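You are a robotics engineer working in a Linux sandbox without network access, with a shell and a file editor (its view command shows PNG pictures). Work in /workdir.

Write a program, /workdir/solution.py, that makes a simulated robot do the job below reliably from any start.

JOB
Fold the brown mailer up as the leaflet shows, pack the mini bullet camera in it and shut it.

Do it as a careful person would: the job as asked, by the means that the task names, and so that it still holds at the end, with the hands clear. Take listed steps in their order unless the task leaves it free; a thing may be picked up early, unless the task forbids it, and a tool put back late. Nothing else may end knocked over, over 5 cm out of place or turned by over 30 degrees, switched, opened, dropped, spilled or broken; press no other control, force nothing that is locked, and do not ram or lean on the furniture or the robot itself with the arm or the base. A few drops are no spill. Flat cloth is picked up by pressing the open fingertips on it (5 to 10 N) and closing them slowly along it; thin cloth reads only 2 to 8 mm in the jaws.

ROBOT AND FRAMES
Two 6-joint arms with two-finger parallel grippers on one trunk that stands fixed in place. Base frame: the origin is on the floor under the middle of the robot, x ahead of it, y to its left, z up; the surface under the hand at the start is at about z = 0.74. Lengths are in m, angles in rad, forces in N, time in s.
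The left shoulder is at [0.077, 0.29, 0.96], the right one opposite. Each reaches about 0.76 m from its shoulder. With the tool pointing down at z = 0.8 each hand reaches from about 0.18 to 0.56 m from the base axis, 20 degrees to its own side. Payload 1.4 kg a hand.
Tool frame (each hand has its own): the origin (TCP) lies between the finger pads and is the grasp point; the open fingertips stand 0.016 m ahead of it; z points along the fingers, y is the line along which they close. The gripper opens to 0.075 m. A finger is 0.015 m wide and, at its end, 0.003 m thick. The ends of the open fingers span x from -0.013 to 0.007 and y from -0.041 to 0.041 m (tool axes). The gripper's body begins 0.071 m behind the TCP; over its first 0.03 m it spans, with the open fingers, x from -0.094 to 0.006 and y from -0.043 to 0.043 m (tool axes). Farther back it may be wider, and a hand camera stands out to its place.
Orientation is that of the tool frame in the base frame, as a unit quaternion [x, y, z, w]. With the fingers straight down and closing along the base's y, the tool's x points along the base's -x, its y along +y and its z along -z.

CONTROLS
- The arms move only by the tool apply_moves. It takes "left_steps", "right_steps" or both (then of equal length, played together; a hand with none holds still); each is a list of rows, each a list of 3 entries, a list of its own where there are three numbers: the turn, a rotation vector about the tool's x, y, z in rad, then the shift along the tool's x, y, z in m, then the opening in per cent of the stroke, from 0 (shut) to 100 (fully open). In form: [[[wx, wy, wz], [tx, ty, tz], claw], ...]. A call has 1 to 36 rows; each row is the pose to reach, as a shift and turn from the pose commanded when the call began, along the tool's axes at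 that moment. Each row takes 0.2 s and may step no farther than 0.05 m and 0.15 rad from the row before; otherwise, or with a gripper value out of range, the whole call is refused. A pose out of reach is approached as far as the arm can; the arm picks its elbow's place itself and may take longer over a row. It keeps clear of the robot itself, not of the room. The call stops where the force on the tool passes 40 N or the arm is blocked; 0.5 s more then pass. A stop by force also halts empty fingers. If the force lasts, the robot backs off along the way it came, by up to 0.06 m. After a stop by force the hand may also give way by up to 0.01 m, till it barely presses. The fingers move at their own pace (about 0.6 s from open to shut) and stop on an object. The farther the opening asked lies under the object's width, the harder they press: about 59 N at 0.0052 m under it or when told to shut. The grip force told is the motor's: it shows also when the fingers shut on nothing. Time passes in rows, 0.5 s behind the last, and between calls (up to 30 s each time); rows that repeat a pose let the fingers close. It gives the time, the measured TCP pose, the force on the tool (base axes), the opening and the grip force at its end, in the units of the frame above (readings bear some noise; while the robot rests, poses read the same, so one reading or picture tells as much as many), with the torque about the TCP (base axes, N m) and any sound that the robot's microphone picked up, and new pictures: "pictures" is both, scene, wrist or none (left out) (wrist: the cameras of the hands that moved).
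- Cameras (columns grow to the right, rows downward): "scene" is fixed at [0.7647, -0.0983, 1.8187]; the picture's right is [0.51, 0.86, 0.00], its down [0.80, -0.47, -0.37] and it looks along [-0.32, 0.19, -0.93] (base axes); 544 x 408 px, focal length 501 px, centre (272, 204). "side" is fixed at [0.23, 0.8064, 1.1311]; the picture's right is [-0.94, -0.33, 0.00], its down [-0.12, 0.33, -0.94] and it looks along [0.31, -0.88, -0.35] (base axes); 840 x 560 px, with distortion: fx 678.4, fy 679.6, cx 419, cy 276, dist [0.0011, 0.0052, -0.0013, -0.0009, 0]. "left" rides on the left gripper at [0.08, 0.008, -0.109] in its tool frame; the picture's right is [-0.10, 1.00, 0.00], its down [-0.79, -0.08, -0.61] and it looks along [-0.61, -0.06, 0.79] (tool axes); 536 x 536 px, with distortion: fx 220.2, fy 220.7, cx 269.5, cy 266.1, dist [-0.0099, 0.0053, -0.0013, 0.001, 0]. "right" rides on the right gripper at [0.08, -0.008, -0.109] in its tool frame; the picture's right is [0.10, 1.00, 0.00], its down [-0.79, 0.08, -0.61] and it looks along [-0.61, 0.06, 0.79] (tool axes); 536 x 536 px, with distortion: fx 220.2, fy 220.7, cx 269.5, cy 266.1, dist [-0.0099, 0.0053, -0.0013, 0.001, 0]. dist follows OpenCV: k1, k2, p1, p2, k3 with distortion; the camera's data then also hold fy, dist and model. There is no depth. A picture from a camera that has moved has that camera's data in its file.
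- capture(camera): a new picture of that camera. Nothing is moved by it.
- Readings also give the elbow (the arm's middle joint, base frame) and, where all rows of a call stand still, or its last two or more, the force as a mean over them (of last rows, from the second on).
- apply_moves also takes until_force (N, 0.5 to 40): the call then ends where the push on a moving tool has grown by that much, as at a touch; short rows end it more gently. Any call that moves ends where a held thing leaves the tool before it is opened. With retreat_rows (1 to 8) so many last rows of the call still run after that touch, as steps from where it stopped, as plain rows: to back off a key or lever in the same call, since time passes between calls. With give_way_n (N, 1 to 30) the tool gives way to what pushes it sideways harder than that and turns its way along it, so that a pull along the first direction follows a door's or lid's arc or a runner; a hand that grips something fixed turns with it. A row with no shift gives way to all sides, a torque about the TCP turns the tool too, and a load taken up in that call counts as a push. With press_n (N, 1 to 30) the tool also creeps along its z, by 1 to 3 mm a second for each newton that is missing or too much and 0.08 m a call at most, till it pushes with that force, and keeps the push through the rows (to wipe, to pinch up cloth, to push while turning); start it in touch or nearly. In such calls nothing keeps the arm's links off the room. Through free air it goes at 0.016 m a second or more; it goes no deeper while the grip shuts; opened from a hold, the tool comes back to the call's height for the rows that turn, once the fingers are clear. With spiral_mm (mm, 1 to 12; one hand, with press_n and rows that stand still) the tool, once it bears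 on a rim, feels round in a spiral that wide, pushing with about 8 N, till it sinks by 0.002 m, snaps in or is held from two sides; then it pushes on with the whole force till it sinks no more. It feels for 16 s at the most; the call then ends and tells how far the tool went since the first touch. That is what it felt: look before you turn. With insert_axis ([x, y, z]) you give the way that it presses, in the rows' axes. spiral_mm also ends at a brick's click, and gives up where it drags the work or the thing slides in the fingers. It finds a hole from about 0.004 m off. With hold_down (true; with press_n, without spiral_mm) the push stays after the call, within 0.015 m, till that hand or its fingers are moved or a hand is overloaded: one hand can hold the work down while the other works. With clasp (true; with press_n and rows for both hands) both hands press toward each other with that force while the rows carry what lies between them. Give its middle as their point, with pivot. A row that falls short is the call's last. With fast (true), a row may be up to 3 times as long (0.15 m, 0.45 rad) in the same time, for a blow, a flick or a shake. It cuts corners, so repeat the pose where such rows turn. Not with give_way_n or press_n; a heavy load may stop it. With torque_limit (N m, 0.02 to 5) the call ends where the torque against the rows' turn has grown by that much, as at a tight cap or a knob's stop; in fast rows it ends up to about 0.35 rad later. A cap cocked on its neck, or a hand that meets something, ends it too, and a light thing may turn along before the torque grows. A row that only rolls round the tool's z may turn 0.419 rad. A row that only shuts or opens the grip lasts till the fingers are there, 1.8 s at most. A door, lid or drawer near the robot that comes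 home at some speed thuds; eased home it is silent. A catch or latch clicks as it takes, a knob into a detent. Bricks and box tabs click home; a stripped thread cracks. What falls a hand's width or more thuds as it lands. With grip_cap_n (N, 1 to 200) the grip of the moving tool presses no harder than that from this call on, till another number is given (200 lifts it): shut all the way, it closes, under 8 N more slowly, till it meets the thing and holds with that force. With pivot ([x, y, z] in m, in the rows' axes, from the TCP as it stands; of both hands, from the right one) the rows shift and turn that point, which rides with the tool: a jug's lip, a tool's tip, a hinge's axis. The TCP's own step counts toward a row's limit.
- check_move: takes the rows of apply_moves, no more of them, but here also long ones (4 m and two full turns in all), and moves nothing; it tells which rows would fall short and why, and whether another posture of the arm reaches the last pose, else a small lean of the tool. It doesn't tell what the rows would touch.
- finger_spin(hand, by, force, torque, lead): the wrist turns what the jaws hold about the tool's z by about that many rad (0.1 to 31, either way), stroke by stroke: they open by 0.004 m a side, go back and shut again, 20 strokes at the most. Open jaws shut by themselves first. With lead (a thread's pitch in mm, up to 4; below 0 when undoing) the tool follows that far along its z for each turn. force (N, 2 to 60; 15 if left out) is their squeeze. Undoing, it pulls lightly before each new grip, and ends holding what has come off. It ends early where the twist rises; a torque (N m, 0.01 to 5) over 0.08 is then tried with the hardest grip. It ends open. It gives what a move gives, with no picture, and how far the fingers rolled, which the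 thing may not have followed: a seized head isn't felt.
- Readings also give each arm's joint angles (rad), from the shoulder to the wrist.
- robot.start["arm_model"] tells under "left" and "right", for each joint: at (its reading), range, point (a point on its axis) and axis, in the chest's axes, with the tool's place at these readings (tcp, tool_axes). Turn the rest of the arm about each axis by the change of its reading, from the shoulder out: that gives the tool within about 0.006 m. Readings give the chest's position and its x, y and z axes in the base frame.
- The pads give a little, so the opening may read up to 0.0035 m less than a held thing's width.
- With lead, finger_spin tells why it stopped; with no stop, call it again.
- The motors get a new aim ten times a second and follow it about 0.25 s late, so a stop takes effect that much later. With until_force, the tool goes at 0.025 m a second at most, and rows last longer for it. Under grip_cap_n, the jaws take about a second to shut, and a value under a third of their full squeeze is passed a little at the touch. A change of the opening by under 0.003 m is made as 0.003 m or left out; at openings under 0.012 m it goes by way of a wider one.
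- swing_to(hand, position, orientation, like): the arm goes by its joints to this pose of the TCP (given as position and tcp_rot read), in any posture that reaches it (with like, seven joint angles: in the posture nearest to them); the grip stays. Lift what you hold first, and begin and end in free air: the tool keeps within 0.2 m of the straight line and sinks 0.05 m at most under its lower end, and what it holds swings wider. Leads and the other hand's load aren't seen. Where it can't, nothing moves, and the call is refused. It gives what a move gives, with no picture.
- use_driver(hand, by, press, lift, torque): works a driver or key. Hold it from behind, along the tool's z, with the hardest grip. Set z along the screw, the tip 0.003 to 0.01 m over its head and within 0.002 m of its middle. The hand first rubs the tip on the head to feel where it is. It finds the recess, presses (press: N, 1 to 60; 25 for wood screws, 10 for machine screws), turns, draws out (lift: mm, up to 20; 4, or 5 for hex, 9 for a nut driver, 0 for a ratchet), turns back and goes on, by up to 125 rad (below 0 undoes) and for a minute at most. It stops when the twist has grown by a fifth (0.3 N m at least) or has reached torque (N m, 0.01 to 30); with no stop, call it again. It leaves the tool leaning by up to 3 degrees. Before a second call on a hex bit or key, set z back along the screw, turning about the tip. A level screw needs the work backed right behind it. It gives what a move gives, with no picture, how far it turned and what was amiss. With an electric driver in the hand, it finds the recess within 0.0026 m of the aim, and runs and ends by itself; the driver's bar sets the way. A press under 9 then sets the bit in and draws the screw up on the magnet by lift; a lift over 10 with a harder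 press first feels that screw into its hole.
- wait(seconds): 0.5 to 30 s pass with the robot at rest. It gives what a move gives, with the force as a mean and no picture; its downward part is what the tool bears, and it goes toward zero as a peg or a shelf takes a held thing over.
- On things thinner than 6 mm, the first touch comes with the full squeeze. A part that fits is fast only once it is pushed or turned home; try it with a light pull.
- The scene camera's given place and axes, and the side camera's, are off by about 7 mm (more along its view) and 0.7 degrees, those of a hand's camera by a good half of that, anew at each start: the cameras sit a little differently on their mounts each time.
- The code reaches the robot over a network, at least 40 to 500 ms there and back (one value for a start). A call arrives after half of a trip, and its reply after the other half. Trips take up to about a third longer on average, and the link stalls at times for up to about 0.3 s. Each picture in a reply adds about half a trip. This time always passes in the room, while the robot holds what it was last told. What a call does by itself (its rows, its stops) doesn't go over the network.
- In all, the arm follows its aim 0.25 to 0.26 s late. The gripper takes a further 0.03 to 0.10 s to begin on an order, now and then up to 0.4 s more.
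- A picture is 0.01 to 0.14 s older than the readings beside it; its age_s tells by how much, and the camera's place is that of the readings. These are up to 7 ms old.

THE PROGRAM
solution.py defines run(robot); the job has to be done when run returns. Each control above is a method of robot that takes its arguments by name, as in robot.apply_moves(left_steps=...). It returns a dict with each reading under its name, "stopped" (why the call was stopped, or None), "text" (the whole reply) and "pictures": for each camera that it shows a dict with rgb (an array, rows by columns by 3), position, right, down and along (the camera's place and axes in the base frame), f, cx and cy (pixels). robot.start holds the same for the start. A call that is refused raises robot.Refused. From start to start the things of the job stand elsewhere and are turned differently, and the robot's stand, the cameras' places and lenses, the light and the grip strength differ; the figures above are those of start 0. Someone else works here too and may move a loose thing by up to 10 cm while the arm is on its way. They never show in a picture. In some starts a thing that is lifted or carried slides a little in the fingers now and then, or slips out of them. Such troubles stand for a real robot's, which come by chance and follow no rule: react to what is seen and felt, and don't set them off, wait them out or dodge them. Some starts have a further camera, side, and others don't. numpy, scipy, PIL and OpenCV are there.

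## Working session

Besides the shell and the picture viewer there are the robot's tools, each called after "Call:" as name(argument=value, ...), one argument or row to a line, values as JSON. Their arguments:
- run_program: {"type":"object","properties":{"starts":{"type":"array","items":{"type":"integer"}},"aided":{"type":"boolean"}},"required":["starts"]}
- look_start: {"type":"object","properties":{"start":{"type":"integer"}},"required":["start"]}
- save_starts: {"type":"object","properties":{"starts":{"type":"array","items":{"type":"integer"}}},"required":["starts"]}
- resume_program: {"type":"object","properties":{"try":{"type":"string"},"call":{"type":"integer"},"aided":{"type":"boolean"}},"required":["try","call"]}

Start 0 reads:
t: 0.0
left_position: [0.309, 0.1224, 0.9806]
left_tcp_rot: [0.003, 1.0, -0.007, 0.0]
left_contact_force: [0.1, -1.0, -1.1]
left_ft_torque: [0.01, 0.01, 0.05]
left_width: 0.0751
left_grip_force: 0.0
left_joint angles: [0.539, 0.265, 0.0, 1.524, 1.347, 1.559, 0.534]
left_elbow: [0.1359, 0.2541, 1.2149]
right_position: [0.3362, -0.5156, 0.9532]
right_tcp_rot: [0.003, 1.0, -0.013, 0.004]
right_contact_force: [0.1, -0.3, -0.5]
right_ft_torque: [-0.02, 0.01, -0.03]
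right_width: 0.0751
right_grip_force: 0.1
right_joint angles: [-0.586, 0.426, 0.0, 1.41, 1.285, 1.588, -0.579]
right_elbow: [0.1682, -0.3709, 1.2]
chest position: [-0.0001, -0.0, 0.9599]
chest axes: [[1.0, 0.0004, 0.0], [-0.0004, 1.0, 0.0], [0.0, 0.0, 1.0]]
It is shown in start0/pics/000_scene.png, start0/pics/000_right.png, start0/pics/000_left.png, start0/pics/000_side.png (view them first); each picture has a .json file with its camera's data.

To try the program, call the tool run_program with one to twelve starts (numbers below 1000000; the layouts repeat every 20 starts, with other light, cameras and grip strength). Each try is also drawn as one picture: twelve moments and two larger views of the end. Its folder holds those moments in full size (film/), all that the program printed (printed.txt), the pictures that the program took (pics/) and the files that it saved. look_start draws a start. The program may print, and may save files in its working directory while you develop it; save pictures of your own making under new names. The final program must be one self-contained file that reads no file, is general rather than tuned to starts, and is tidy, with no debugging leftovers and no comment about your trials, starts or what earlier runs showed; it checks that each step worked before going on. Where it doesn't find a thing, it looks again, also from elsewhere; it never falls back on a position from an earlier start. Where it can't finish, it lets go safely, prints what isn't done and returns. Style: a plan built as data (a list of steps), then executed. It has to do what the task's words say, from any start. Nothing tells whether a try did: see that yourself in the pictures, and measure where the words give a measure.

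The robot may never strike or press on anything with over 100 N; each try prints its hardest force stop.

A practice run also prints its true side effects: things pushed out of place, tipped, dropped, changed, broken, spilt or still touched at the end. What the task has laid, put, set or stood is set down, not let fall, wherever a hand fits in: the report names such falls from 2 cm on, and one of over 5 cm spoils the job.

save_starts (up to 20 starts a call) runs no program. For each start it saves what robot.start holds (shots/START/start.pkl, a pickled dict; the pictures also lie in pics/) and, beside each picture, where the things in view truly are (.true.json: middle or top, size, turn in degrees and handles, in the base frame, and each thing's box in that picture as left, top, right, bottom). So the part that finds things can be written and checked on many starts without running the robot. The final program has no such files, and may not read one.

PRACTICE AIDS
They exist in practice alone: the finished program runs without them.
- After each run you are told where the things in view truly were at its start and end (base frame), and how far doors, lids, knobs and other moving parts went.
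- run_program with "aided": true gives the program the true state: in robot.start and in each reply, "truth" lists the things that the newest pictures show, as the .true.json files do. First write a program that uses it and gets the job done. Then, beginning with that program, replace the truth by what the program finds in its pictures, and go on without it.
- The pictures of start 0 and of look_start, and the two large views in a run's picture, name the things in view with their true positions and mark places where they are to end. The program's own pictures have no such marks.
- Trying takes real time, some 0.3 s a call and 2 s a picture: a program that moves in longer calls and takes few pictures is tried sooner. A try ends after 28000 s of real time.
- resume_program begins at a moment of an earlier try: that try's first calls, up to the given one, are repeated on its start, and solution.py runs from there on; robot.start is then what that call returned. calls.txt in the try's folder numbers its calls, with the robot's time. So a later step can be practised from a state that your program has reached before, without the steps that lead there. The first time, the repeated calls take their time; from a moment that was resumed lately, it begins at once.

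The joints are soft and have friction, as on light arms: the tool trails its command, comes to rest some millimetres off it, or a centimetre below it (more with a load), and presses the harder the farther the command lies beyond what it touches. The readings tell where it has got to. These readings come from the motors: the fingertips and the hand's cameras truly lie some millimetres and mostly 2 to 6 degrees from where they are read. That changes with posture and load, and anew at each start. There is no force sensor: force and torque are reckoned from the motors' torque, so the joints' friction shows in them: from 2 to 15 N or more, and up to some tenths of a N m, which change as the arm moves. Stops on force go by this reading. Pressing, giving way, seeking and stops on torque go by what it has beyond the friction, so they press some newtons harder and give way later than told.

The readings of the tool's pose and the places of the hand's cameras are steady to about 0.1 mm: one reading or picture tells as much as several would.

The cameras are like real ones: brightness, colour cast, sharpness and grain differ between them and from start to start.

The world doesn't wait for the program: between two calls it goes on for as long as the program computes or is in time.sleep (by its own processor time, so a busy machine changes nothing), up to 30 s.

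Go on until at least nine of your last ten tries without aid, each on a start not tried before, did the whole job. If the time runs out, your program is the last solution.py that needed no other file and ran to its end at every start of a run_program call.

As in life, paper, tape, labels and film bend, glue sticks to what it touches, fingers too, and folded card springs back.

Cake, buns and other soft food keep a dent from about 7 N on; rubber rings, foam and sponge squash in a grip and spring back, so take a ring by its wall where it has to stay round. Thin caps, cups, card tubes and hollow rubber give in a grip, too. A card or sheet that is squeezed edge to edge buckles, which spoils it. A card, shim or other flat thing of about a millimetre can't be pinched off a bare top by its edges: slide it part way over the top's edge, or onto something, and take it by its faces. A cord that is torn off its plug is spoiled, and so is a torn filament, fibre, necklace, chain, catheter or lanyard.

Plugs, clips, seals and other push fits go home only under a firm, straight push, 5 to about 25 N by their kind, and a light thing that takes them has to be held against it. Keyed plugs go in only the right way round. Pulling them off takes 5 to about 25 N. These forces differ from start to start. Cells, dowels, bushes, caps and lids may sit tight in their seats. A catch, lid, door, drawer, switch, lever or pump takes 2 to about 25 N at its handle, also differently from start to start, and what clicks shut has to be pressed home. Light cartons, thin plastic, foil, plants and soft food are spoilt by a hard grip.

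```bash
cd /workdir; ls -laR . | head -50; cat start0/pics/*.json; nproc; free -g; python3 -V; pip list 2>/dev/null
```

```text
.:
total 16
drwxr-xr-x  4 agent agent 4096 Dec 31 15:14 .
drwxr-xr-x 22 root  root  4096 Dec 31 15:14 ..
drwxr-xr-x  2 agent agent 4096 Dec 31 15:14 pics
drwxr-xr-x  3 agent agent 4096 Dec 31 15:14 start0

./pics:
total 8
drwxr-xr-x 2 agent agent 4096 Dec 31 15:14 .
drwxr-xr-x 4 agent agent 4096 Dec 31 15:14 ..

./start0:
total 12
drwxr-xr-x 3 agent agent 4096 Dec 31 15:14 .
drwxr-xr-x 4 agent agent 4096 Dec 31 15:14 ..
drwxr-xr-x 2 agent agent 4096 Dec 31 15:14 pics

./start0/pics:
total 1688
drwxr-xr-x 2 agent agent   4096 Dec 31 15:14 .
drwxr-xr-x 3 agent agent   4096 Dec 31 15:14 ..
-rw-r--r-- 1 agent agent    276 Jan  1  1970 000_left.json
-rw-r--r-- 1 agent agent 349929 Jan  1  1970 000_left.png
-rw-r--r-- 1 agent agent    276 Jan  1  1970 000_right.json
-rw-r--r-- 1 agent agent 321100 Jan  1  1970 000_right.png
-rw-r--r-- 1 agent agent    197 Jan  1  1970 000_scene.json
-rw-r--r-- 1 agent agent 373561 Jan  1  1970 000_scene.png
-rw-r--r-- 1 agent agent    275 Jan  1  1970 000_side.json
-rw-r--r-- 1 agent agent 650487 Jan  1  1970 000_side.png
{"position": [0.2292, 0.133, 1.0903], "right": [0.1019, 0.9947, -0.0143], "down": [0.7859, -0.0716, 0.6142], "along": [0.6099, -0.0739, -0.789], "f": 220.2, "cx": 269.5, "cy": 266.1, "fy": 220.7, "dist": [-0.0099, 0.0053, -0.0013, 0.001, 0], "model": "radial", "age_s": 0.072}{"position": [0.2537, -0.5199, 1.061], "right": [-0.0911, 0.9955, -0.0263], "down": [0.7825, 0.088, 0.6164], "along": [0.6159, 0.0355, -0.7869], "f": 220.2, "cx": 269.5, "cy": 266.1, "fy": 220.7, "dist": [-0.0099, 0.0053, -0.0013, 0.001, 0], "model": "radial", "age_s": 0.094}{"position": [0.7647, -0.0983, 1.8187], "right": [0.5088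, 0.8609, 0.0], "down": [0.8008, -0.4733, -0.367], "along": [-0.3159, 0.1867, -0.9302], "f": 500.7, "cx": 272.0, "cy": 204.0, "age_s": 0.079}{"position": [0.23, 0.8064, 1.1311], "right": [-0.9444, -0.3289, 0.0], "down": [-0.116, 0.3331, -0.9357], "along": [0.3077, -0.8837, -0.3527], "f": 678.4, "cx": 419.0, "cy": 276.0, "fy": 679.6, "dist": [0.0011, 0.0052, -0.0013, -0.0009, 0], "model": "radial", "age_s": 0.071}2
               total        used        free      shared  buff/cache   available
Mem:               3           0           3           0           0           3
Swap:              0           0           0
Python 3.13.15
```

View /workdir/start0/pics/000_scene.png

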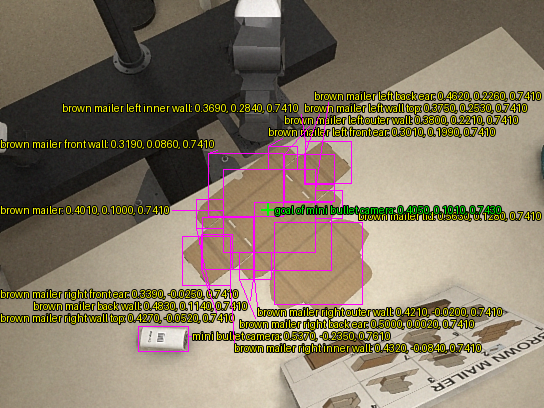

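View /workdir/start0/pics/000_right.png

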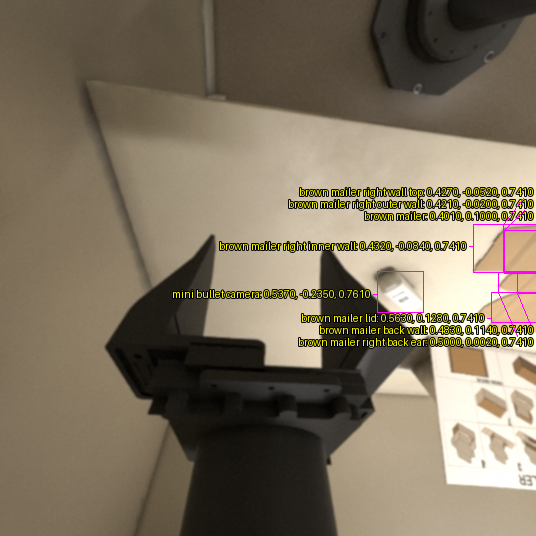

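View /workdir/start0/pics/000_left.png

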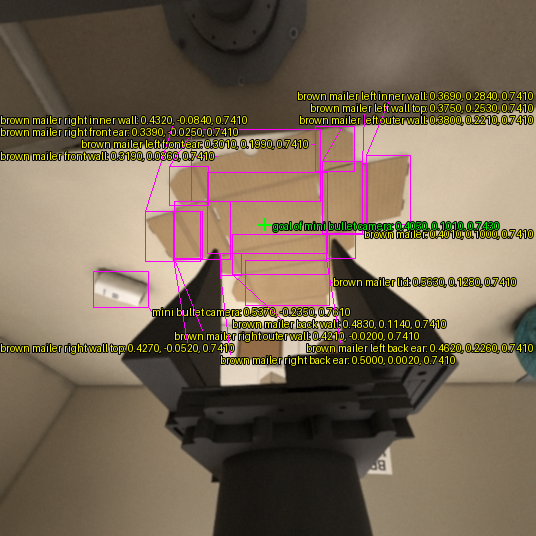

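View /workdir/start0/pics/000_side.png

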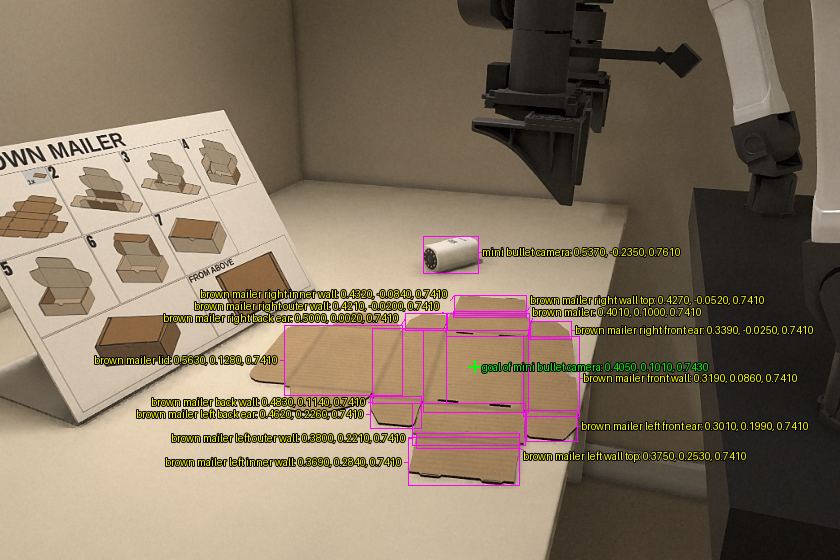

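Call:
save_starts(
  starts=[0,1,2,3,4,5,6,7,8,9,10,11,12,13,14,15,16,17,18,19],
)

```text
shots/0: start.pkl, pics/000_scene.true.json, pics/000_right.true.json, pics/000_left.true.json, pics/000_side.true.json
shots/1: start.pkl, pics/000_scene.true.json, pics/000_right.true.json, pics/000_left.true.json, pics/000_side.true.json
shots/2: start.pkl, pics/000_scene.true.json, pics/000_right.true.json, pics/000_left.true.json, pics/000_side.true.json
shots/3: start.pkl, pics/000_scene.true.json, pics/000_right.true.json, pics/000_left.true.json, pics/000_side.true.json
shots/4: start.pkl, pics/000_scene.true.json, pics/000_right.true.json, pics/000_left.true.json, pics/000_side.true.json
shots/5: start.pkl, pics/000_scene.true.json, pics/000_right.true.json, pics/000_left.true.json, pics/000_side.true.json
shots/6: start.pkl, pics/000_scene.true.json, pics/000_right.true.json, pics/000_left.true.json, pics/000_side.true.json
shots/7: start.pkl, pics/000_scene.true.json, pics/000_right.true.json, pics/000_left.true.json, pics/000_side.true.json
shots/8: start.pkl, pics/000_scene.true.json, pics/000_right.true.json, pics/000_left.true.json, pics/000_side.true.json
shots/9: start.pkl, pics/000_scene.true.json, pics/000_right.true.json, pics/000_left.true.json, pics/000_side.true.json
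shots/10: start.pkl, pics/000_scene.true.json, pics/000_right.true.json, pics/000_left.true.json, pics/000_side.true.json
shots/11: start.pkl, pics/000_scene.true.json, pics/000_right.true.json, pics/000_left.true.json, pics/000_side.true.json
shots/12: start.pkl, pics/000_scene.true.json, pics/000_right.true.json, pics/000_left.true.json, pics/000_side.true.json
shots/13: start.pkl, pics/000_scene.true.json, pics/000_right.true.json, pics/000_left.true.json, pics/000_side.true.json
shots/14: start.pkl, pics/000_scene.true.json, pics/000_right.true.json, pics/000_left.true.json, pics/000_side.true.json
shots/15: start.pkl, pics/000_scene.true.json, pics/000_right.true.json, pics/000_left.true.json, pics/000_side.true.json
shots/16: start.pkl, pics/000_scene.true.json, pics/000_right.true.json, pics/000_left.true.json, pics/000_side.true.json
shots/17: start.pkl, pics/000_scene.true.json, pics/000_right.true.json, pics/000_left.true.json, pics/000_side.true.json
shots/18: start.pkl, pics/000_scene.true.json, pics/000_right.true.json, pics/000_left.true.json, pics/000_side.true.json
shots/19: start.pkl, pics/000_scene.true.json, pics/000_right.true.json, pics/000_left.true.json, pics/000_side.true.json
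```

```bash
cd /workdir; ls -R shots/0; cat shots/0/pics/000_scene.true.json; echo; python3 -c "
import pickle
d=pickle.load(open('shots/0/start.pkl','rb'))
for k,v in d.items():
    if k=='pictures':
        for c,p in v.items(): print(c,{a:(b if a!='rgb' else b.shape) for a,b in p.items()})
    else: print(k,':',v)
"; python3 -c "
import numpy, scipy, PIL, cv2; print(numpy.__version__, scipy.__version__, PIL.__version__, cv2.__version__)
import importlib
for m in ['matplotlib','mujoco','torch','numba','sklearn','skimage']:
    try: importlib.import_module(m); print(m,'ok')
    except Exception as e: print(m,'no')
"; which gcc g++ cc
```

```text
shots/0:
pics
start.pkl

shots/0/pics:
000_left.json
000_left.png
000_left.true.json
000_right.json
000_right.png
000_right.true.json
000_scene.json
000_scene.png
000_scene.true.json
000_side.json
000_side.png
000_side.true.json
{"time_s": 0.0, "things": [{"name": "brown mailer", "centre": [0.401, 0.1, 0.741], "size": [0.186, 0.108, 0.003], "yaw": -80.0, "tilt": 0, "foot_top_z": [0.74, 0.743], "box": [223, 169, 315, 252]}, {"name": "mini bullet camera", "centre": [0.537, -0.235, 0.761], "size": [0.042, 0.092, 0.042], "yaw": 145.0, "tilt": 0, "foot_top_z": [0.74, 0.782], "box": [138, 326, 188, 351]}, {"name": "brown mailer inside", "top": [0.405, 0.101, 0.743], "size": [0.142, 0.081], "yaw": -80.0}, {"name": "brown mailer front wall", "centre": [0.319, 0.086, 0.741], "moves": "turns", "axis": [-0.17, 0.99, 0.0], "pivot": [0.348, 0.091, 0.741], "now": 0.0, "shut_open": [90.0, 0.0], "box": [208, 153, 283, 216]}, {"name": "brown mailer left front ear", "centre": [0.301, 0.199, 0.741], "handles": [[0.302, 0.217, 0.741]], "moves": "turns", "axis": [0.99, 0.17, 0.0], "pivot": [0.303, 0.175, 0.741], "now": -0.0, "shut_open": [90.0, 0.0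], "box": [268, 146, 297, 169]}, {"name": "brown mailer left outer wall", "centre": [0.38, 0.221, 0.741], "moves": "turns", "axis": [0.99, 0.17, 0.0], "pivot": [0.385, 0.192, 0.741], "now": -0.0, "shut_open": [90.0, 0.0], "box": [284, 154, 334, 201]}, {"name": "brown mailer right front ear", "centre": [0.339, -0.025, 0.741], "handles": [[0.346, -0.043, 0.741]], "moves": "turns", "axis": [-0.99, -0.17, 0.0], "pivot": [0.333, -0.002, 0.741], "now": -0.0, "shut_open": [90.0, 0.0], "box": [196, 199, 223, 228]}, {"name": "brown mailer left wall top", "centre": [0.375, 0.253, 0.741], "moves": "turns", "axis": [0.99, 0.17, 0.0], "pivot": [0.375, 0.25, 0.741], "now": 0.0, "shut_open": [90.0, 0.0], "box": [304, 154, 334, 184]}, {"name": "brown mailer back wall", "centre": [0.483, 0.114, 0.741], "moves": "turns", "axis": [0.17, -0.99, 0.0], "pivot": [0.454, 0.109, 0.741], "now": -0.0, "shut_open": [90.0, 0.0], "box": [254, 202, 331, 270]}, {"name": "brown mailer left inner wall", "centre": [0.369, 0.284, 0.741], "handles": [[0.366, 0.305, 0.741]], "moves": "turns", "axis": [0.99, 0.17, 0.0], "pivot": [0.374, 0.256, 0.741], "now": 0.0, "shut_open": [90.0, 0.0], "box": [305, 141, 351, 183]}, {"name": "brown mailer right outer wall", "centre": [0.421, -0.02, 0.741], "moves": "turns", "axis": [-0.99, -0.17, 0.0], "pivot": [0.416, 0.008, 0.741], "now": -0.0, "shut_open": [90.0, 0.0], "box": [202, 217, 253, 269]}, {"name": "brown mailer left back ear", "centre": [0.462, 0.226, 0.741], "handles": [[0.455, 0.244, 0.741]], "moves": "turns", "axis": [0.99, 0.17, 0.0], "pivot": [0.468, 0.203, 0.741], "now": 0.0, "shut_open": [90.0, 0.0], "box": [315, 190, 342, 218]}, {"name": "brown mailer right wall top", "centre": [0.427, -0.052, 0.741], "moves": "turns", "axis": [-0.99, -0.17, 0.0], "pivot":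 [0.426, -0.049, 0.741], "now": 0.0, "shut_open": [90.0, 0.0], "box": [201, 234, 232, 269]}, {"name": "brown mailer right back ear", "centre": [0.5, 0.002, 0.741], "handles": [[0.5, -0.017, 0.741]], "moves": "turns", "axis": [-0.99, -0.17, 0.0], "pivot": [0.498, 0.026, 0.741], "now": 0.0, "shut_open": [90.0, 0.0], "box": [239, 252, 271, 279]}, {"name": "brown mailer right inner wall", "centre": [0.432, -0.084, 0.741], "handles": [[0.436, -0.104, 0.741]], "moves": "turns", "axis": [-0.99, -0.17, 0.0], "pivot": [0.427, -0.055, 0.741], "now": 0.0, "shut_open": [90.0, 0.0], "box": [182, 236, 230, 285]}, {"name": "brown mailer lid", "centre": [0.563, 0.128, 0.741], "moves": "turns", "axis": [0.17, -0.99, 0.0], "pivot": [0.511, 0.119, 0.741], "now": -0.0, "shut_open": [90.0, 0.0], "box": [274, 222, 362, 304]}]}
stopped : None
text : t: 0.0
left_position: [0.309, 0.1224, 0.9806]
left_tcp_rot: [0.003, 1.0, -0.007, 0.0]
left_contact_force: [0.1, -1.0, -1.1]
left_ft_torque: [0.01, 0.01, 0.05]
left_width: 0.0751
left_grip_force: 0.0
left_joint angles: [0.539, 0.265, 0.0, 1.524, 1.347, 1.559, 0.534]
left_elbow: [0.1359, 0.2541, 1.2149]
right_position: [0.3362, -0.5156, 0.9532]
right_tcp_rot: [0.003, 1.0, -0.013, 0.004]
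right_contact_force: [0.1, -0.3, -0.5]
right_ft_torque: [-0.02, 0.01, -0.03]
right_width: 0.0751
right_grip_force: 0.1
right_joint angles: [-0.586, 0.426, 0.0, 1.41, 1.285, 1.588, -0.579]
right_elbow: [0.1682, -0.3709, 1.2]
chest position: [-0.0001, -0.0, 0.9599]
chest axes: [[1.0, 0.0004, 0.0], [-0.0004, 1.0, 0.0], [0.0, 0.0, 1.0]]
t : 0.0
left_position : [0.309, 0.1224, 0.9806]
left_tcp_rot : [0.003, 1.0, -0.007, 0.0]
left_contact_force : [0.1, -1.0, -1.1]
left_ft_torque : [0.01, 0.01, 0.05]
left_width : 0.0751
left_grip_force : 0.0
left_joint angles : [0.539, 0.265, 0.0, 1.524, 1.347, 1.559, 0.534]
left_elbow : [0.1359, 0.2541, 1.2149]
right_position : [0.3362, -0.5156, 0.9532]
right_tcp_rot : [0.003, 1.0, -0.013, 0.004]
right_contact_force : [0.1, -0.3, -0.5]
right_ft_torque : [-0.02, 0.01, -0.03]
right_width : 0.0751
right_grip_force : 0.1
right_joint angles : [-0.586, 0.426, 0.0, 1.41, 1.285, 1.588, -0.579]
right_elbow : [0.1682, -0.3709, 1.2]
chest position : [-0.0001, -0.0, 0.9599]
chest axes : [[1.0, 0.0004, 0.0], [-0.0004, 1.0, 0.0], [0.0, 0.0, 1.0]]
scene {'position': array([ 0.7647, -0.0983,  1.8187]), 'right': array([0.5088, 0.8609, 0.    ]), 'down': array([ 0.8008, -0.4733, -0.367 ]), 'along': array([-0.3159,  0.1867, -0.9302]), 'f': 500.7, 'cx': 272.0, 'cy': 204.0, 'age_s': 0.079, 'rgb': (408, 544, 3)}
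right {'position': array([ 0.2537, -0.5199,  1.061 ]), 'right': array([-0.0911,  0.9955, -0.0263]), 'down': array([0.7825, 0.088 , 0.6164]), 'along': array([ 0.6159,  0.0355, -0.7869]), 'f': 220.2, 'cx': 269.5, 'cy': 266.1, 'fy': 220.7, 'dist': array([-0.0099,  0.0053, -0.0013,  0.001 ,  0.    ]), 'model': 'radial', 'age_s': 0.094, 'rgb': (536, 536, 3)}
left {'position': array([0.2292, 0.133 , 1.0903]), 'right': array([ 0.1019,  0.9947, -0.0143]), 'down': array([ 0.7859, -0.0716,  0.6142]), 'along': array([ 0.6099, -0.0739, -0.789 ]), 'f': 220.2, 'cx': 269.5, 'cy': 266.1, 'fy': 220.7, 'dist': array([-0.0099,  0.0053, -0.0013,  0.001 ,  0.    ]), 'model': 'radial', 'age_s': 0.072, 'rgb': (536, 536, 3)}
side {'position': array([0.23  , 0.8064, 1.1311]), 'right': array([-0.9444, -0.3289,  0.    ]), 'down': array([-0.116 ,  0.3331, -0.9357]), 'along': array([ 0.3077, -0.8837, -0.3527]), 'f': 678.4, 'cx': 419.0, 'cy': 276.0, 'fy': 679.6, 'dist': array([ 0.0011,  0.0052, -0.0013, -0.0009,  0.    ]), 'model': 'radial', 'age_s': 0.071, 'rgb': (560, 840, 3)}
arm_model : {'left': {'at': [0.53948, 0.26477, 0.0, 1.52297, 1.34687, 1.55771, 0.53337], 'range': [[-2.58309, 3.01942], [-1.53589, 2.05949], [0.0, 0.0], [0.03491, 3.05433], [-1.53589, 1.53589], [0.03491, 3.10669], [-2.05949, 2.05949]], 'point': [[0.06, 0.3, -0.0409], [0.0771, 0.2897, 0.0], [0.0771, 0.2897, 0.0], [0.1364, 0.2542, 0.2548], [0.3528, 0.1247, 0.2607], [0.3871, 0.1041, 0.1869], [0.3532, 0.1239, 0.1514]], 'axis': [[0.0, 0.0, -1.0], [0.5137, 0.858, 0.0], [0.0, 0.0, 0.0], [0.5137, 0.858, 0.0], [0.5137, 0.858, 0.0], [0.8579, -0.5137, 0.007], [0.0007, 0.0148, 0.9999]], 'slides': [False, False, False, False, False, False, False], 'tcp': [0.3091, 0.1222, 0.0204], 'tool_axes': [[-1.0, 0.0061, 0.0006], [0.0061, 0.9999, -0.0148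], [-0.0007, -0.0148, -0.9999]]}, 'right': {'at': [-0.58626, 0.42638, 0.0, 1.4104, 1.28526, 1.5886, -0.57858], 'range': [[-2.58309, 3.01942], [-1.53589, 2.05949], [0.0, 0.0], [0.03491, 3.05433], [-1.53589, 1.53589], [0.03491, 3.10669], [-2.05949, 2.05949]], 'point': [[0.06, -0.3, -0.0409], [0.0767, -0.311, 0.0], [0.0767, -0.311, 0.0], [0.1676, -0.3715, 0.2404], [0.3777, -0.511, 0.2338], [0.4117, -0.5337, 0.1606], [0.3791, -0.5127, 0.1246]], 'axis': [[0.0, 0.0, 1.0], [0.5533, 0.833, 0.0], [0.0, 0.0, 0.0], [0.5533, 0.833, 0.0], [0.5533, 0.833, 0.0], [-0.8328, 0.5532, -0.0195], [0.0064, -0.0256, -0.9997]], 'slides': [False, False, False, False, False, False, False], 'tcp': [0.3359, -0.5157, -0.0067], 'tool_axes': [[-1.0, 0.0078, -0.0066], [0.008, 0.9996, -0.0255], [0.0064, -0.0256, -0.9997]]}}
2.3.5 1.16.1 12.3.0 4.12.0
matplotlib no
mujoco ok
torch no
numba no
sklearn no
skimage nowhich: no gcc in (/usr/local/sbin:/usr/local/bin:/usr/sbin:/usr/bin:/sbin:/bin)
which: no g++ in (/usr/local/sbin:/usr/local/bin:/usr/sbin:/usr/bin:/sbin:/bin)
which: no cc in (/usr/local/sbin:/usr/local/bin:/usr/sbin:/usr/bin:/sbin:/bin)
```

```bash
cd /workdir; mkdir -p dev; cat > dev/sum.py <<'E'
import json,pickle,numpy as np
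for s in range(20):
    d=pickle.load(open(f'shots/{s}/start.pkl','rb'))
    T={}
    for c in ['scene','left','right','side']:
        for t in json.load(open(f'shots/{s}/pics/000_{c}.true.json'))['things']: T[t['name']]=t
    m=T['brown mailer']; c=T['mini bullet camera']
    print(s,m['centre'],m['size'],m['yaw'],'cam',c['centre'],c['size'],c['yaw'], T['brown mailer inside']['size'], [k for k in T if not k.startswith('brown') and k!='mini bullet camera'])
    print('    ',d['left_position'],d['right_position'],d['chest position'],d['pictures']['scene']['position'],d['pictures']['scene']['rgb'].shape,d['pictures']['scene']['f'],list(d['pictures']))
E
python3 dev/sum.py
python3 -c "
from PIL import Image
import pickle
ims=[Image.fromarray(pickle.load(open(f'shots/{s}/start.pkl','rb'))['pictures']['scene']['rgb']) for s in range(20)]
for k in range(2):
    W=Image.new('RGB',(544*4,408*3))
    for i,im in enumerate(ims[k*10:k*10+10]): W.paste(im,((i%4)*544,(i//4)*408))
    W.save(f'dev/scenes{k}.png')
"; python3 -c "import mujoco; print(mujoco.__version__)"
```

```text
0 [0.401, 0.1, 0.741] [0.186, 0.108, 0.003] -80.0 cam [0.537, -0.235, 0.761] [0.042, 0.092, 0.042] 145.0 [0.142, 0.081] []
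     [0.309, 0.1224, 0.9806] [0.3362, -0.5156, 0.9532] [-0.0001, -0.0, 0.9599] [ 0.7647 -0.0983  1.8187] (408, 544, 3) 500.7 ['scene', 'right', 'left', 'side']
1 [0.338, 0.14, 0.741] [0.186, 0.108, 0.003] -128.0 cam [0.375, -0.235, 0.761] [0.042, 0.092, 0.042] -69.0 [0.142, 0.081] []
     [0.29, 0.1713, 0.9898] [0.3275, -0.074, 0.9534] [0.0001, -0.0, 0.9601] [ 0.5546 -0.0827  1.6961] (408, 544, 3) 427.5 ['scene', 'right', 'left', 'side']
2 [0.272, 0.145, 0.741] [0.186, 0.108, 0.003] -101.0 cam [0.378, -0.123, 0.761] [0.042, 0.092, 0.042] -137.0 [0.142, 0.081] []
     [0.311, 0.2416, 0.9527] [0.2947, -0.4067, 0.9503] [-0.0, 0.0, 0.9598] [0.0959 0.0933 1.8487] (408, 544, 3) 387.2 ['scene', 'right', 'left', 'side']
3 [0.38, 0.175, 0.741] [0.186, 0.108, 0.003] -63.0 cam [0.518, -0.122, 0.761] [0.042, 0.092, 0.042] 93.0 [0.142, 0.081] []
     [0.2922, 0.2678, 0.9787] [0.293, -0.4108, 1.0008] [-0.0, 0.0001, 0.96] [ 0.1864 -0.2105  1.8116] (408, 544, 3) 350.4 ['scene', 'right', 'left', 'side']
4 [0.336, 0.168, 0.741] [0.186, 0.108, 0.003] -78.0 cam [0.474, -0.111, 0.761] [0.042, 0.092, 0.042] 84.0 [0.142, 0.081] []
     [0.3288, 0.2173, 0.9965] [0.2963, -0.4044, 0.9515] [-0.0, 0.0, 0.9601] [ 0.4062 -0.1062  1.8132] (408, 544, 3) 560.5 ['scene', 'right', 'left', 'side']
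5 [0.297, 0.05, 0.741] [0.186, 0.108, 0.003] -95.0 cam [0.393, -0.268, 0.761] [0.042, 0.092, 0.042] 108.0 [0.142, 0.081] []
     [0.325, 0.0746, 0.9547] [0.3391, -0.2015, 0.953] [0.0003, 0.0, 0.96] [0.5163 0.6601 1.2941] (408, 544, 3) 496.2 ['scene', 'right', 'left', 'side']
6 [0.384, 0.15, 0.741] [0.186, 0.108, 0.003] -68.0 cam [0.474, -0.173, 0.761] [0.042, 0.092, 0.042] -87.0 [0.142, 0.081] []
     [0.31, 0.248, 0.9727] [0.3608, -0.4751, 0.9514] [0.0, 0.0, 0.96] [ 0.2662 -0.3924  1.7668] (408, 544, 3) 560.5 ['scene', 'right', 'left', 'side']
7 [0.422, 0.157, 0.741] [0.186, 0.108, 0.003] -58.0 cam [0.467, -0.106, 0.761] [0.042, 0.092, 0.042] 98.0 [0.142, 0.081] []
     [0.3536, 0.2364, 0.9531] [0.2886, -0.4186, 0.9504] [0.0001, 0.0002, 0.96] [ 0.1629 -0.0856  1.7713] (408, 544, 3) 510.5 ['scene', 'right', 'left', 'side']
8 [0.282, 0.057, 0.741] [0.186, 0.108, 0.003] -108.0 cam [0.475, -0.231, 0.761] [0.042, 0.092, 0.042] 125.0 [0.142, 0.081] []
     [0.3098, 0.1195, 0.9855] [0.2567, -0.4714, 0.9905] [0.0001, -0.0, 0.96] [ 0.0648 -0.1751  1.7495] (408, 544, 3) 555.9 ['scene', 'right', 'left', 'side']
9 [0.405, 0.043, 0.741] [0.186, 0.108, 0.003] -63.0 cam [0.512, -0.253, 0.761] [0.042, 0.092, 0.042] 73.0 [0.142, 0.081] []
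     [0.3159, 0.1175, 0.9531] [0.3352, -0.2086, 0.953] [0.0001, -0.0, 0.96] [ 0.2899 -0.2143  1.6862] (408, 544, 3) 560.5 ['scene', 'right', 'left', 'side']
10 [0.301, 0.111, 0.741] [0.186, 0.108, 0.003] -74.0 cam [0.366, -0.136, 0.761] [0.042, 0.092, 0.042] 121.0 [0.142, 0.081] []
     [0.3481, 0.2566, 0.9526] [0.358, -0.4797, 0.952] [-0.0002, 0.0001, 0.9599] [ 0.1218 -0.0291  1.817 ] (408, 544, 3) 482.5 ['scene', 'right', 'left', 'side']
11 [0.365, 0.201, 0.741] [0.186, 0.108, 0.003] -80.0 cam [0.477, -0.078, 0.761] [0.042, 0.092, 0.042] -129.0 [0.142, 0.081] []
     [0.3382, 0.2866, 0.9525] [0.3021, -0.3889, 0.9513] [-0.0001, 0.0002, 0.9602] [ 0.2796 -0.0213  1.8184] (408, 544, 3) 461.4 ['scene', 'right', 'left', 'side']
12 [0.325, 0.133, 0.741] [0.186, 0.108, 0.003] -102.0 cam [0.44, -0.147, 0.761] [0.042, 0.092, 0.042] -143.0 [0.142, 0.081] []
     [0.3194, 0.2304, 0.9841] [0.3615, -0.4739, 0.9513] [0.0001, -0.0, 0.9601] [ 0.2897 -0.127   1.836 ] (408, 544, 3) 289.7 ['scene', 'right', 'left', 'side']
13 [0.249, 0.291, 0.741] [0.186, 0.108, 0.003] -107.0 cam [0.435, -0.058, 0.761] [0.042, 0.092, 0.042] -66.0 [0.142, 0.081] []
     [0.2462, 0.3727, 0.9513] [0.3152, -0.3438, 0.9515] [-0.0, 0.0, 0.96] [ 0.0212 -0.0561  1.7721] (408, 544, 3) 499.7 ['scene', 'right', 'left', 'side']
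14 [0.415, 0.076, 0.741] [0.186, 0.108, 0.003] -124.0 cam [0.545, -0.183, 0.761] [0.042, 0.092, 0.042] -25.0 [0.142, 0.081] []
     [0.2949, 0.1554, 0.9749] [0.2668, -0.4574, 1.011] [-0.0001, 0.0, 0.9601] [ 0.2796 -0.2097  1.8338] (408, 544, 3) 510.2 ['scene', 'right', 'left', 'side']
15 [0.379, 0.108, 0.741] [0.186, 0.108, 0.003] -125.0 cam [0.467, -0.154, 0.761] [0.042, 0.092, 0.042] -105.0 [0.142, 0.081] []
     [0.3809, 0.1872, 0.9539] [0.2782, -0.4419, 0.9511] [-0.0001, -0.0, 0.9601] [ 0.2218 -0.3272  1.7181] (408, 544, 3) 560.5 ['scene', 'right', 'left', 'side']
16 [0.341, 0.141, 0.741] [0.186, 0.108, 0.003] -102.0 cam [0.511, -0.097, 0.761] [0.042, 0.092, 0.042] -53.0 [0.142, 0.081] []
     [0.3725, 0.2925, 0.9534] [0.3679, -0.465, 0.9533] [-0.0002, 0.0001, 0.9599] [ 0.057  -0.0445  1.8343] (408, 544, 3) 558.8 ['scene', 'right', 'left', 'side']
17 [0.399, 0.14, 0.741] [0.186, 0.108, 0.003] -55.0 cam [0.576, -0.187, 0.761] [0.042, 0.092, 0.042] -74.0 [0.142, 0.081] []
     [0.3193, 0.2372, 0.9935] [0.2814, -0.4355, 0.9514] [0.0003, -0.0, 0.9602] [ 0.2697 -0.0983  1.807 ] (408, 544, 3) 526.9 ['scene', 'right', 'left', 'side']
18 [0.321, 0.131, 0.741] [0.186, 0.108, 0.003] -60.0 cam [0.376, -0.156, 0.761] [0.042, 0.092, 0.042] -177.0 [0.142, 0.081] []
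     [0.294, 0.1579, 0.9874] [0.3237, -0.0786, 0.9533] [-0.0001, -0.0001, 0.9601] [ 0.1626 -0.1496  1.6703] (408, 544, 3) 560.5 ['scene', 'right', 'left', 'side']
19 [0.349, 0.166, 0.741] [0.186, 0.108, 0.003] -85.0 cam [0.472, -0.114, 0.761] [0.042, 0.092, 0.042] -95.0 [0.142, 0.081] []
     [0.3172, 0.2401, 1.0237] [0.2952, -0.4094, 0.9499] [-0.0, 0.0001, 0.96] [ 0.1934 -0.2727  1.745 ] (408, 544, 3) 560.5 ['scene', 'right', 'left', 'side']
3.10.0
```

View /workdir/dev/scenes0.png

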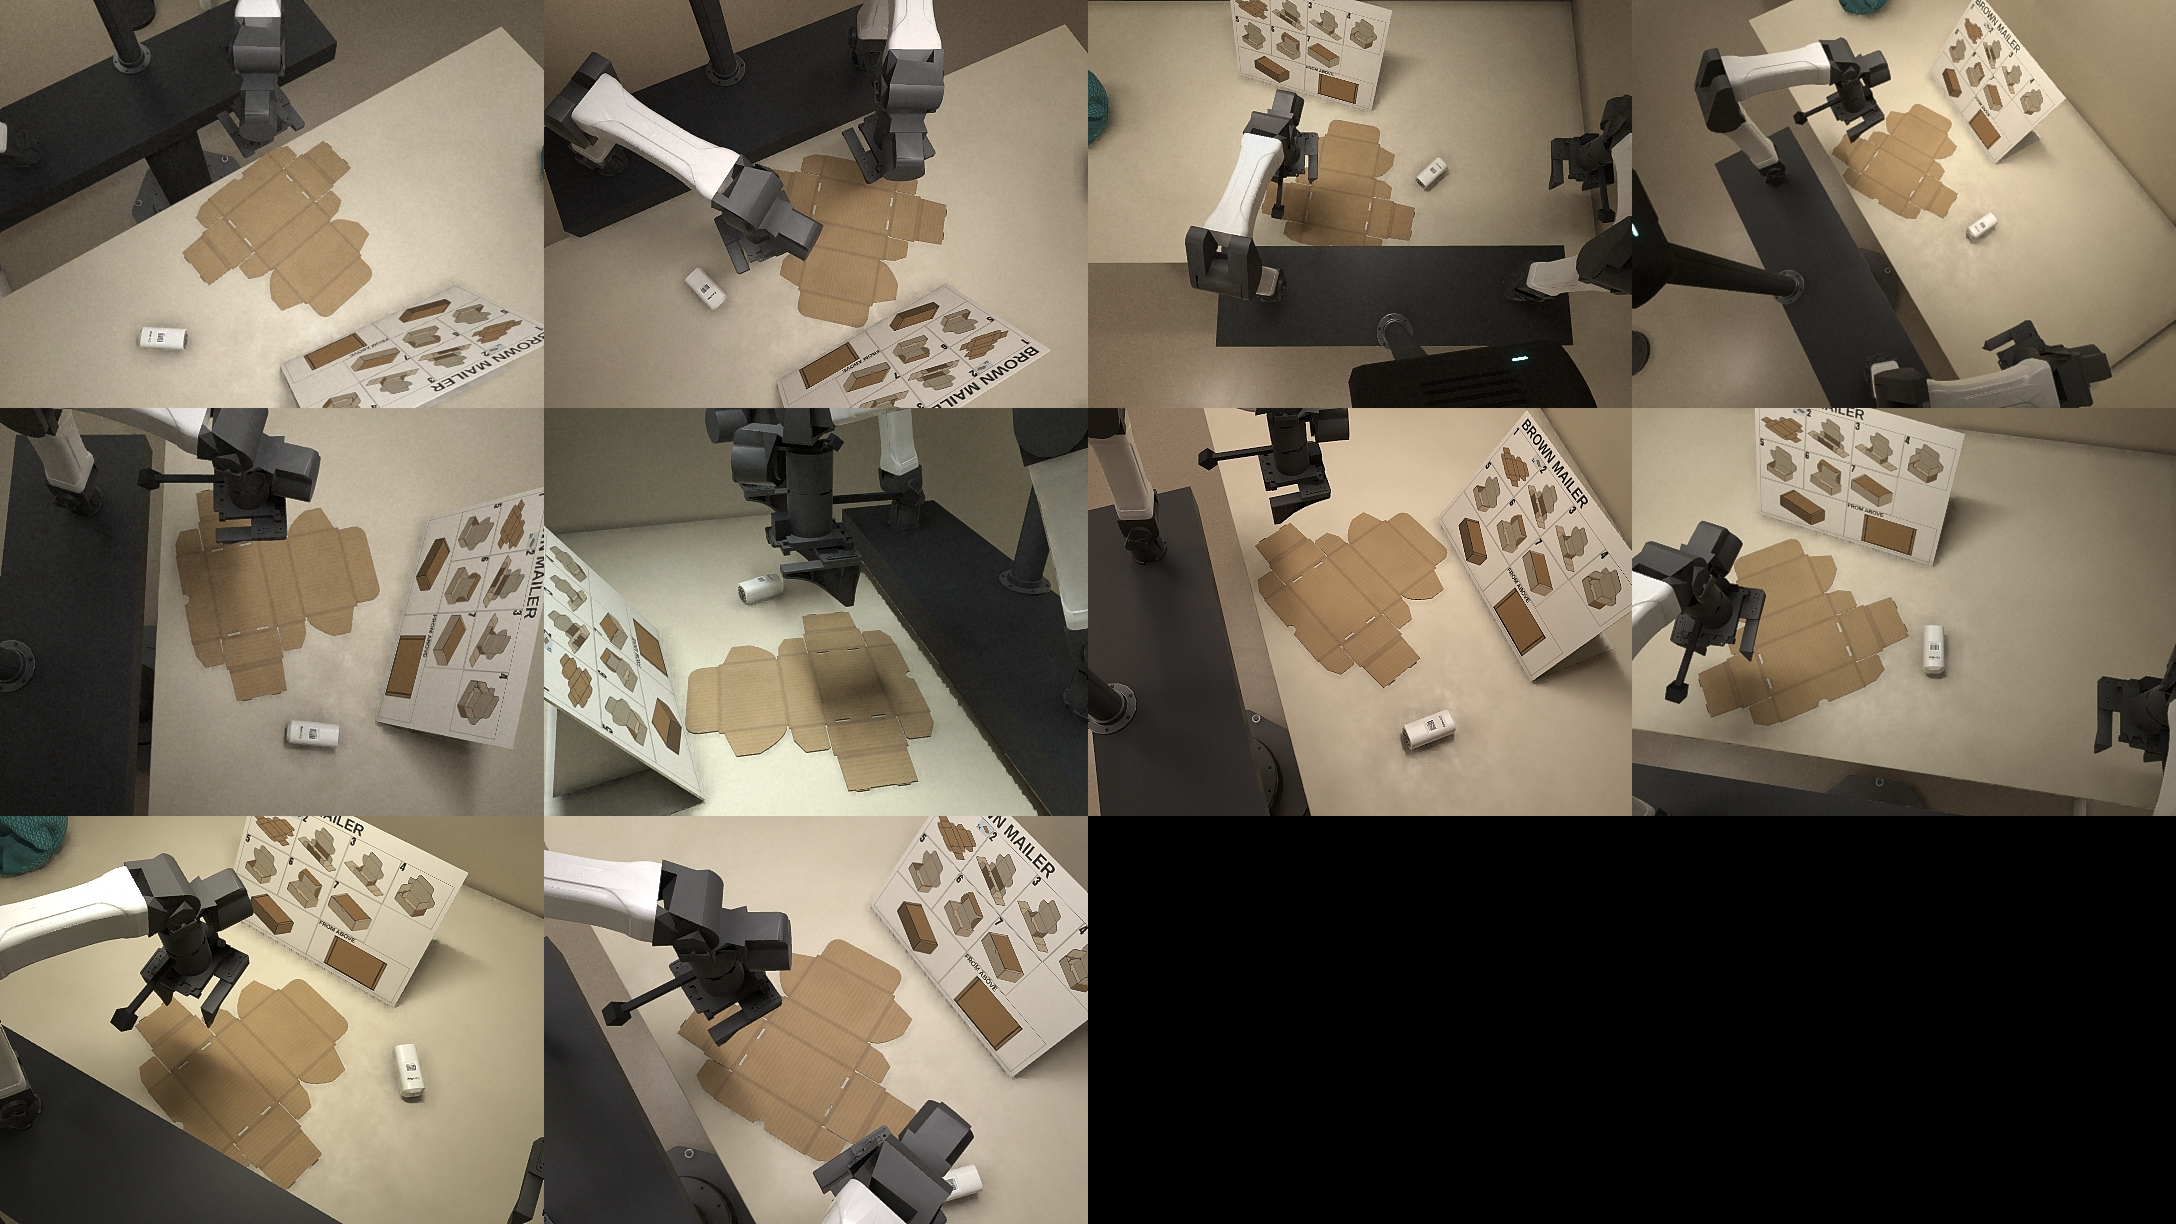

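View /workdir/dev/scenes1.png

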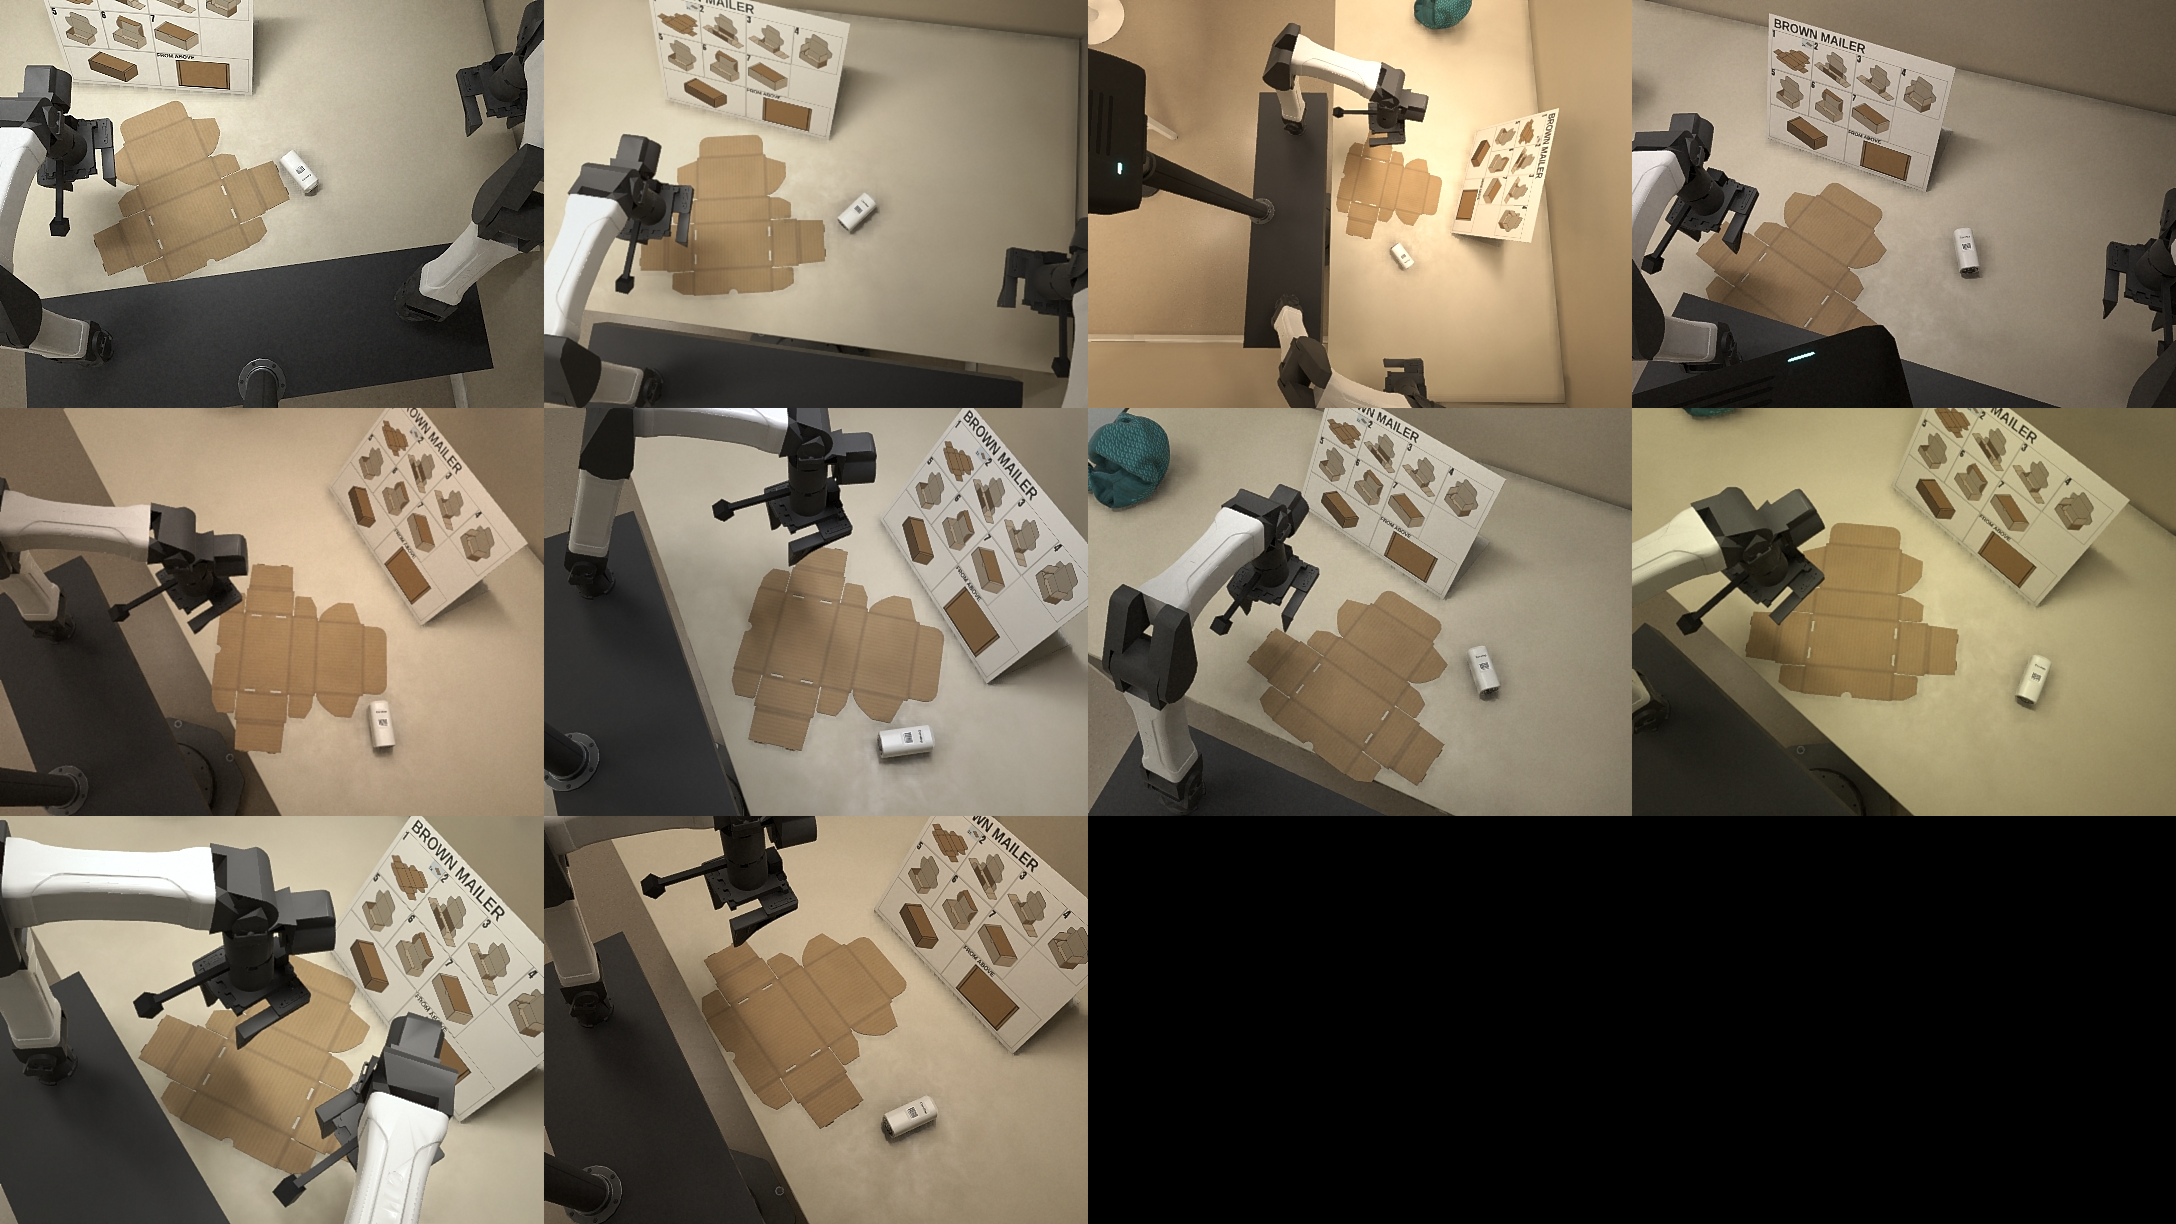

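```bash
cd /workdir; python3 -c "
from PIL import Image
import pickle
ims=[Image.fromarray(pickle.load(open(f'shots/{s}/start.pkl','rb'))['pictures']['side']['rgb']) for s in range(20)]
W=Image.new('RGB',(420*5,280*4))
for i,im in enumerate(ims): W.paste(im.resize((420,280),Image.LANCZOS),((i%5)*420,(i//5)*280))
W.save(f'dev/sides.png')
ims[0].crop((0,100,330,430)).resize((1320,1320),Image.LANCZOS).save('dev/leaf.png')
"
```

```text
(no output)
```

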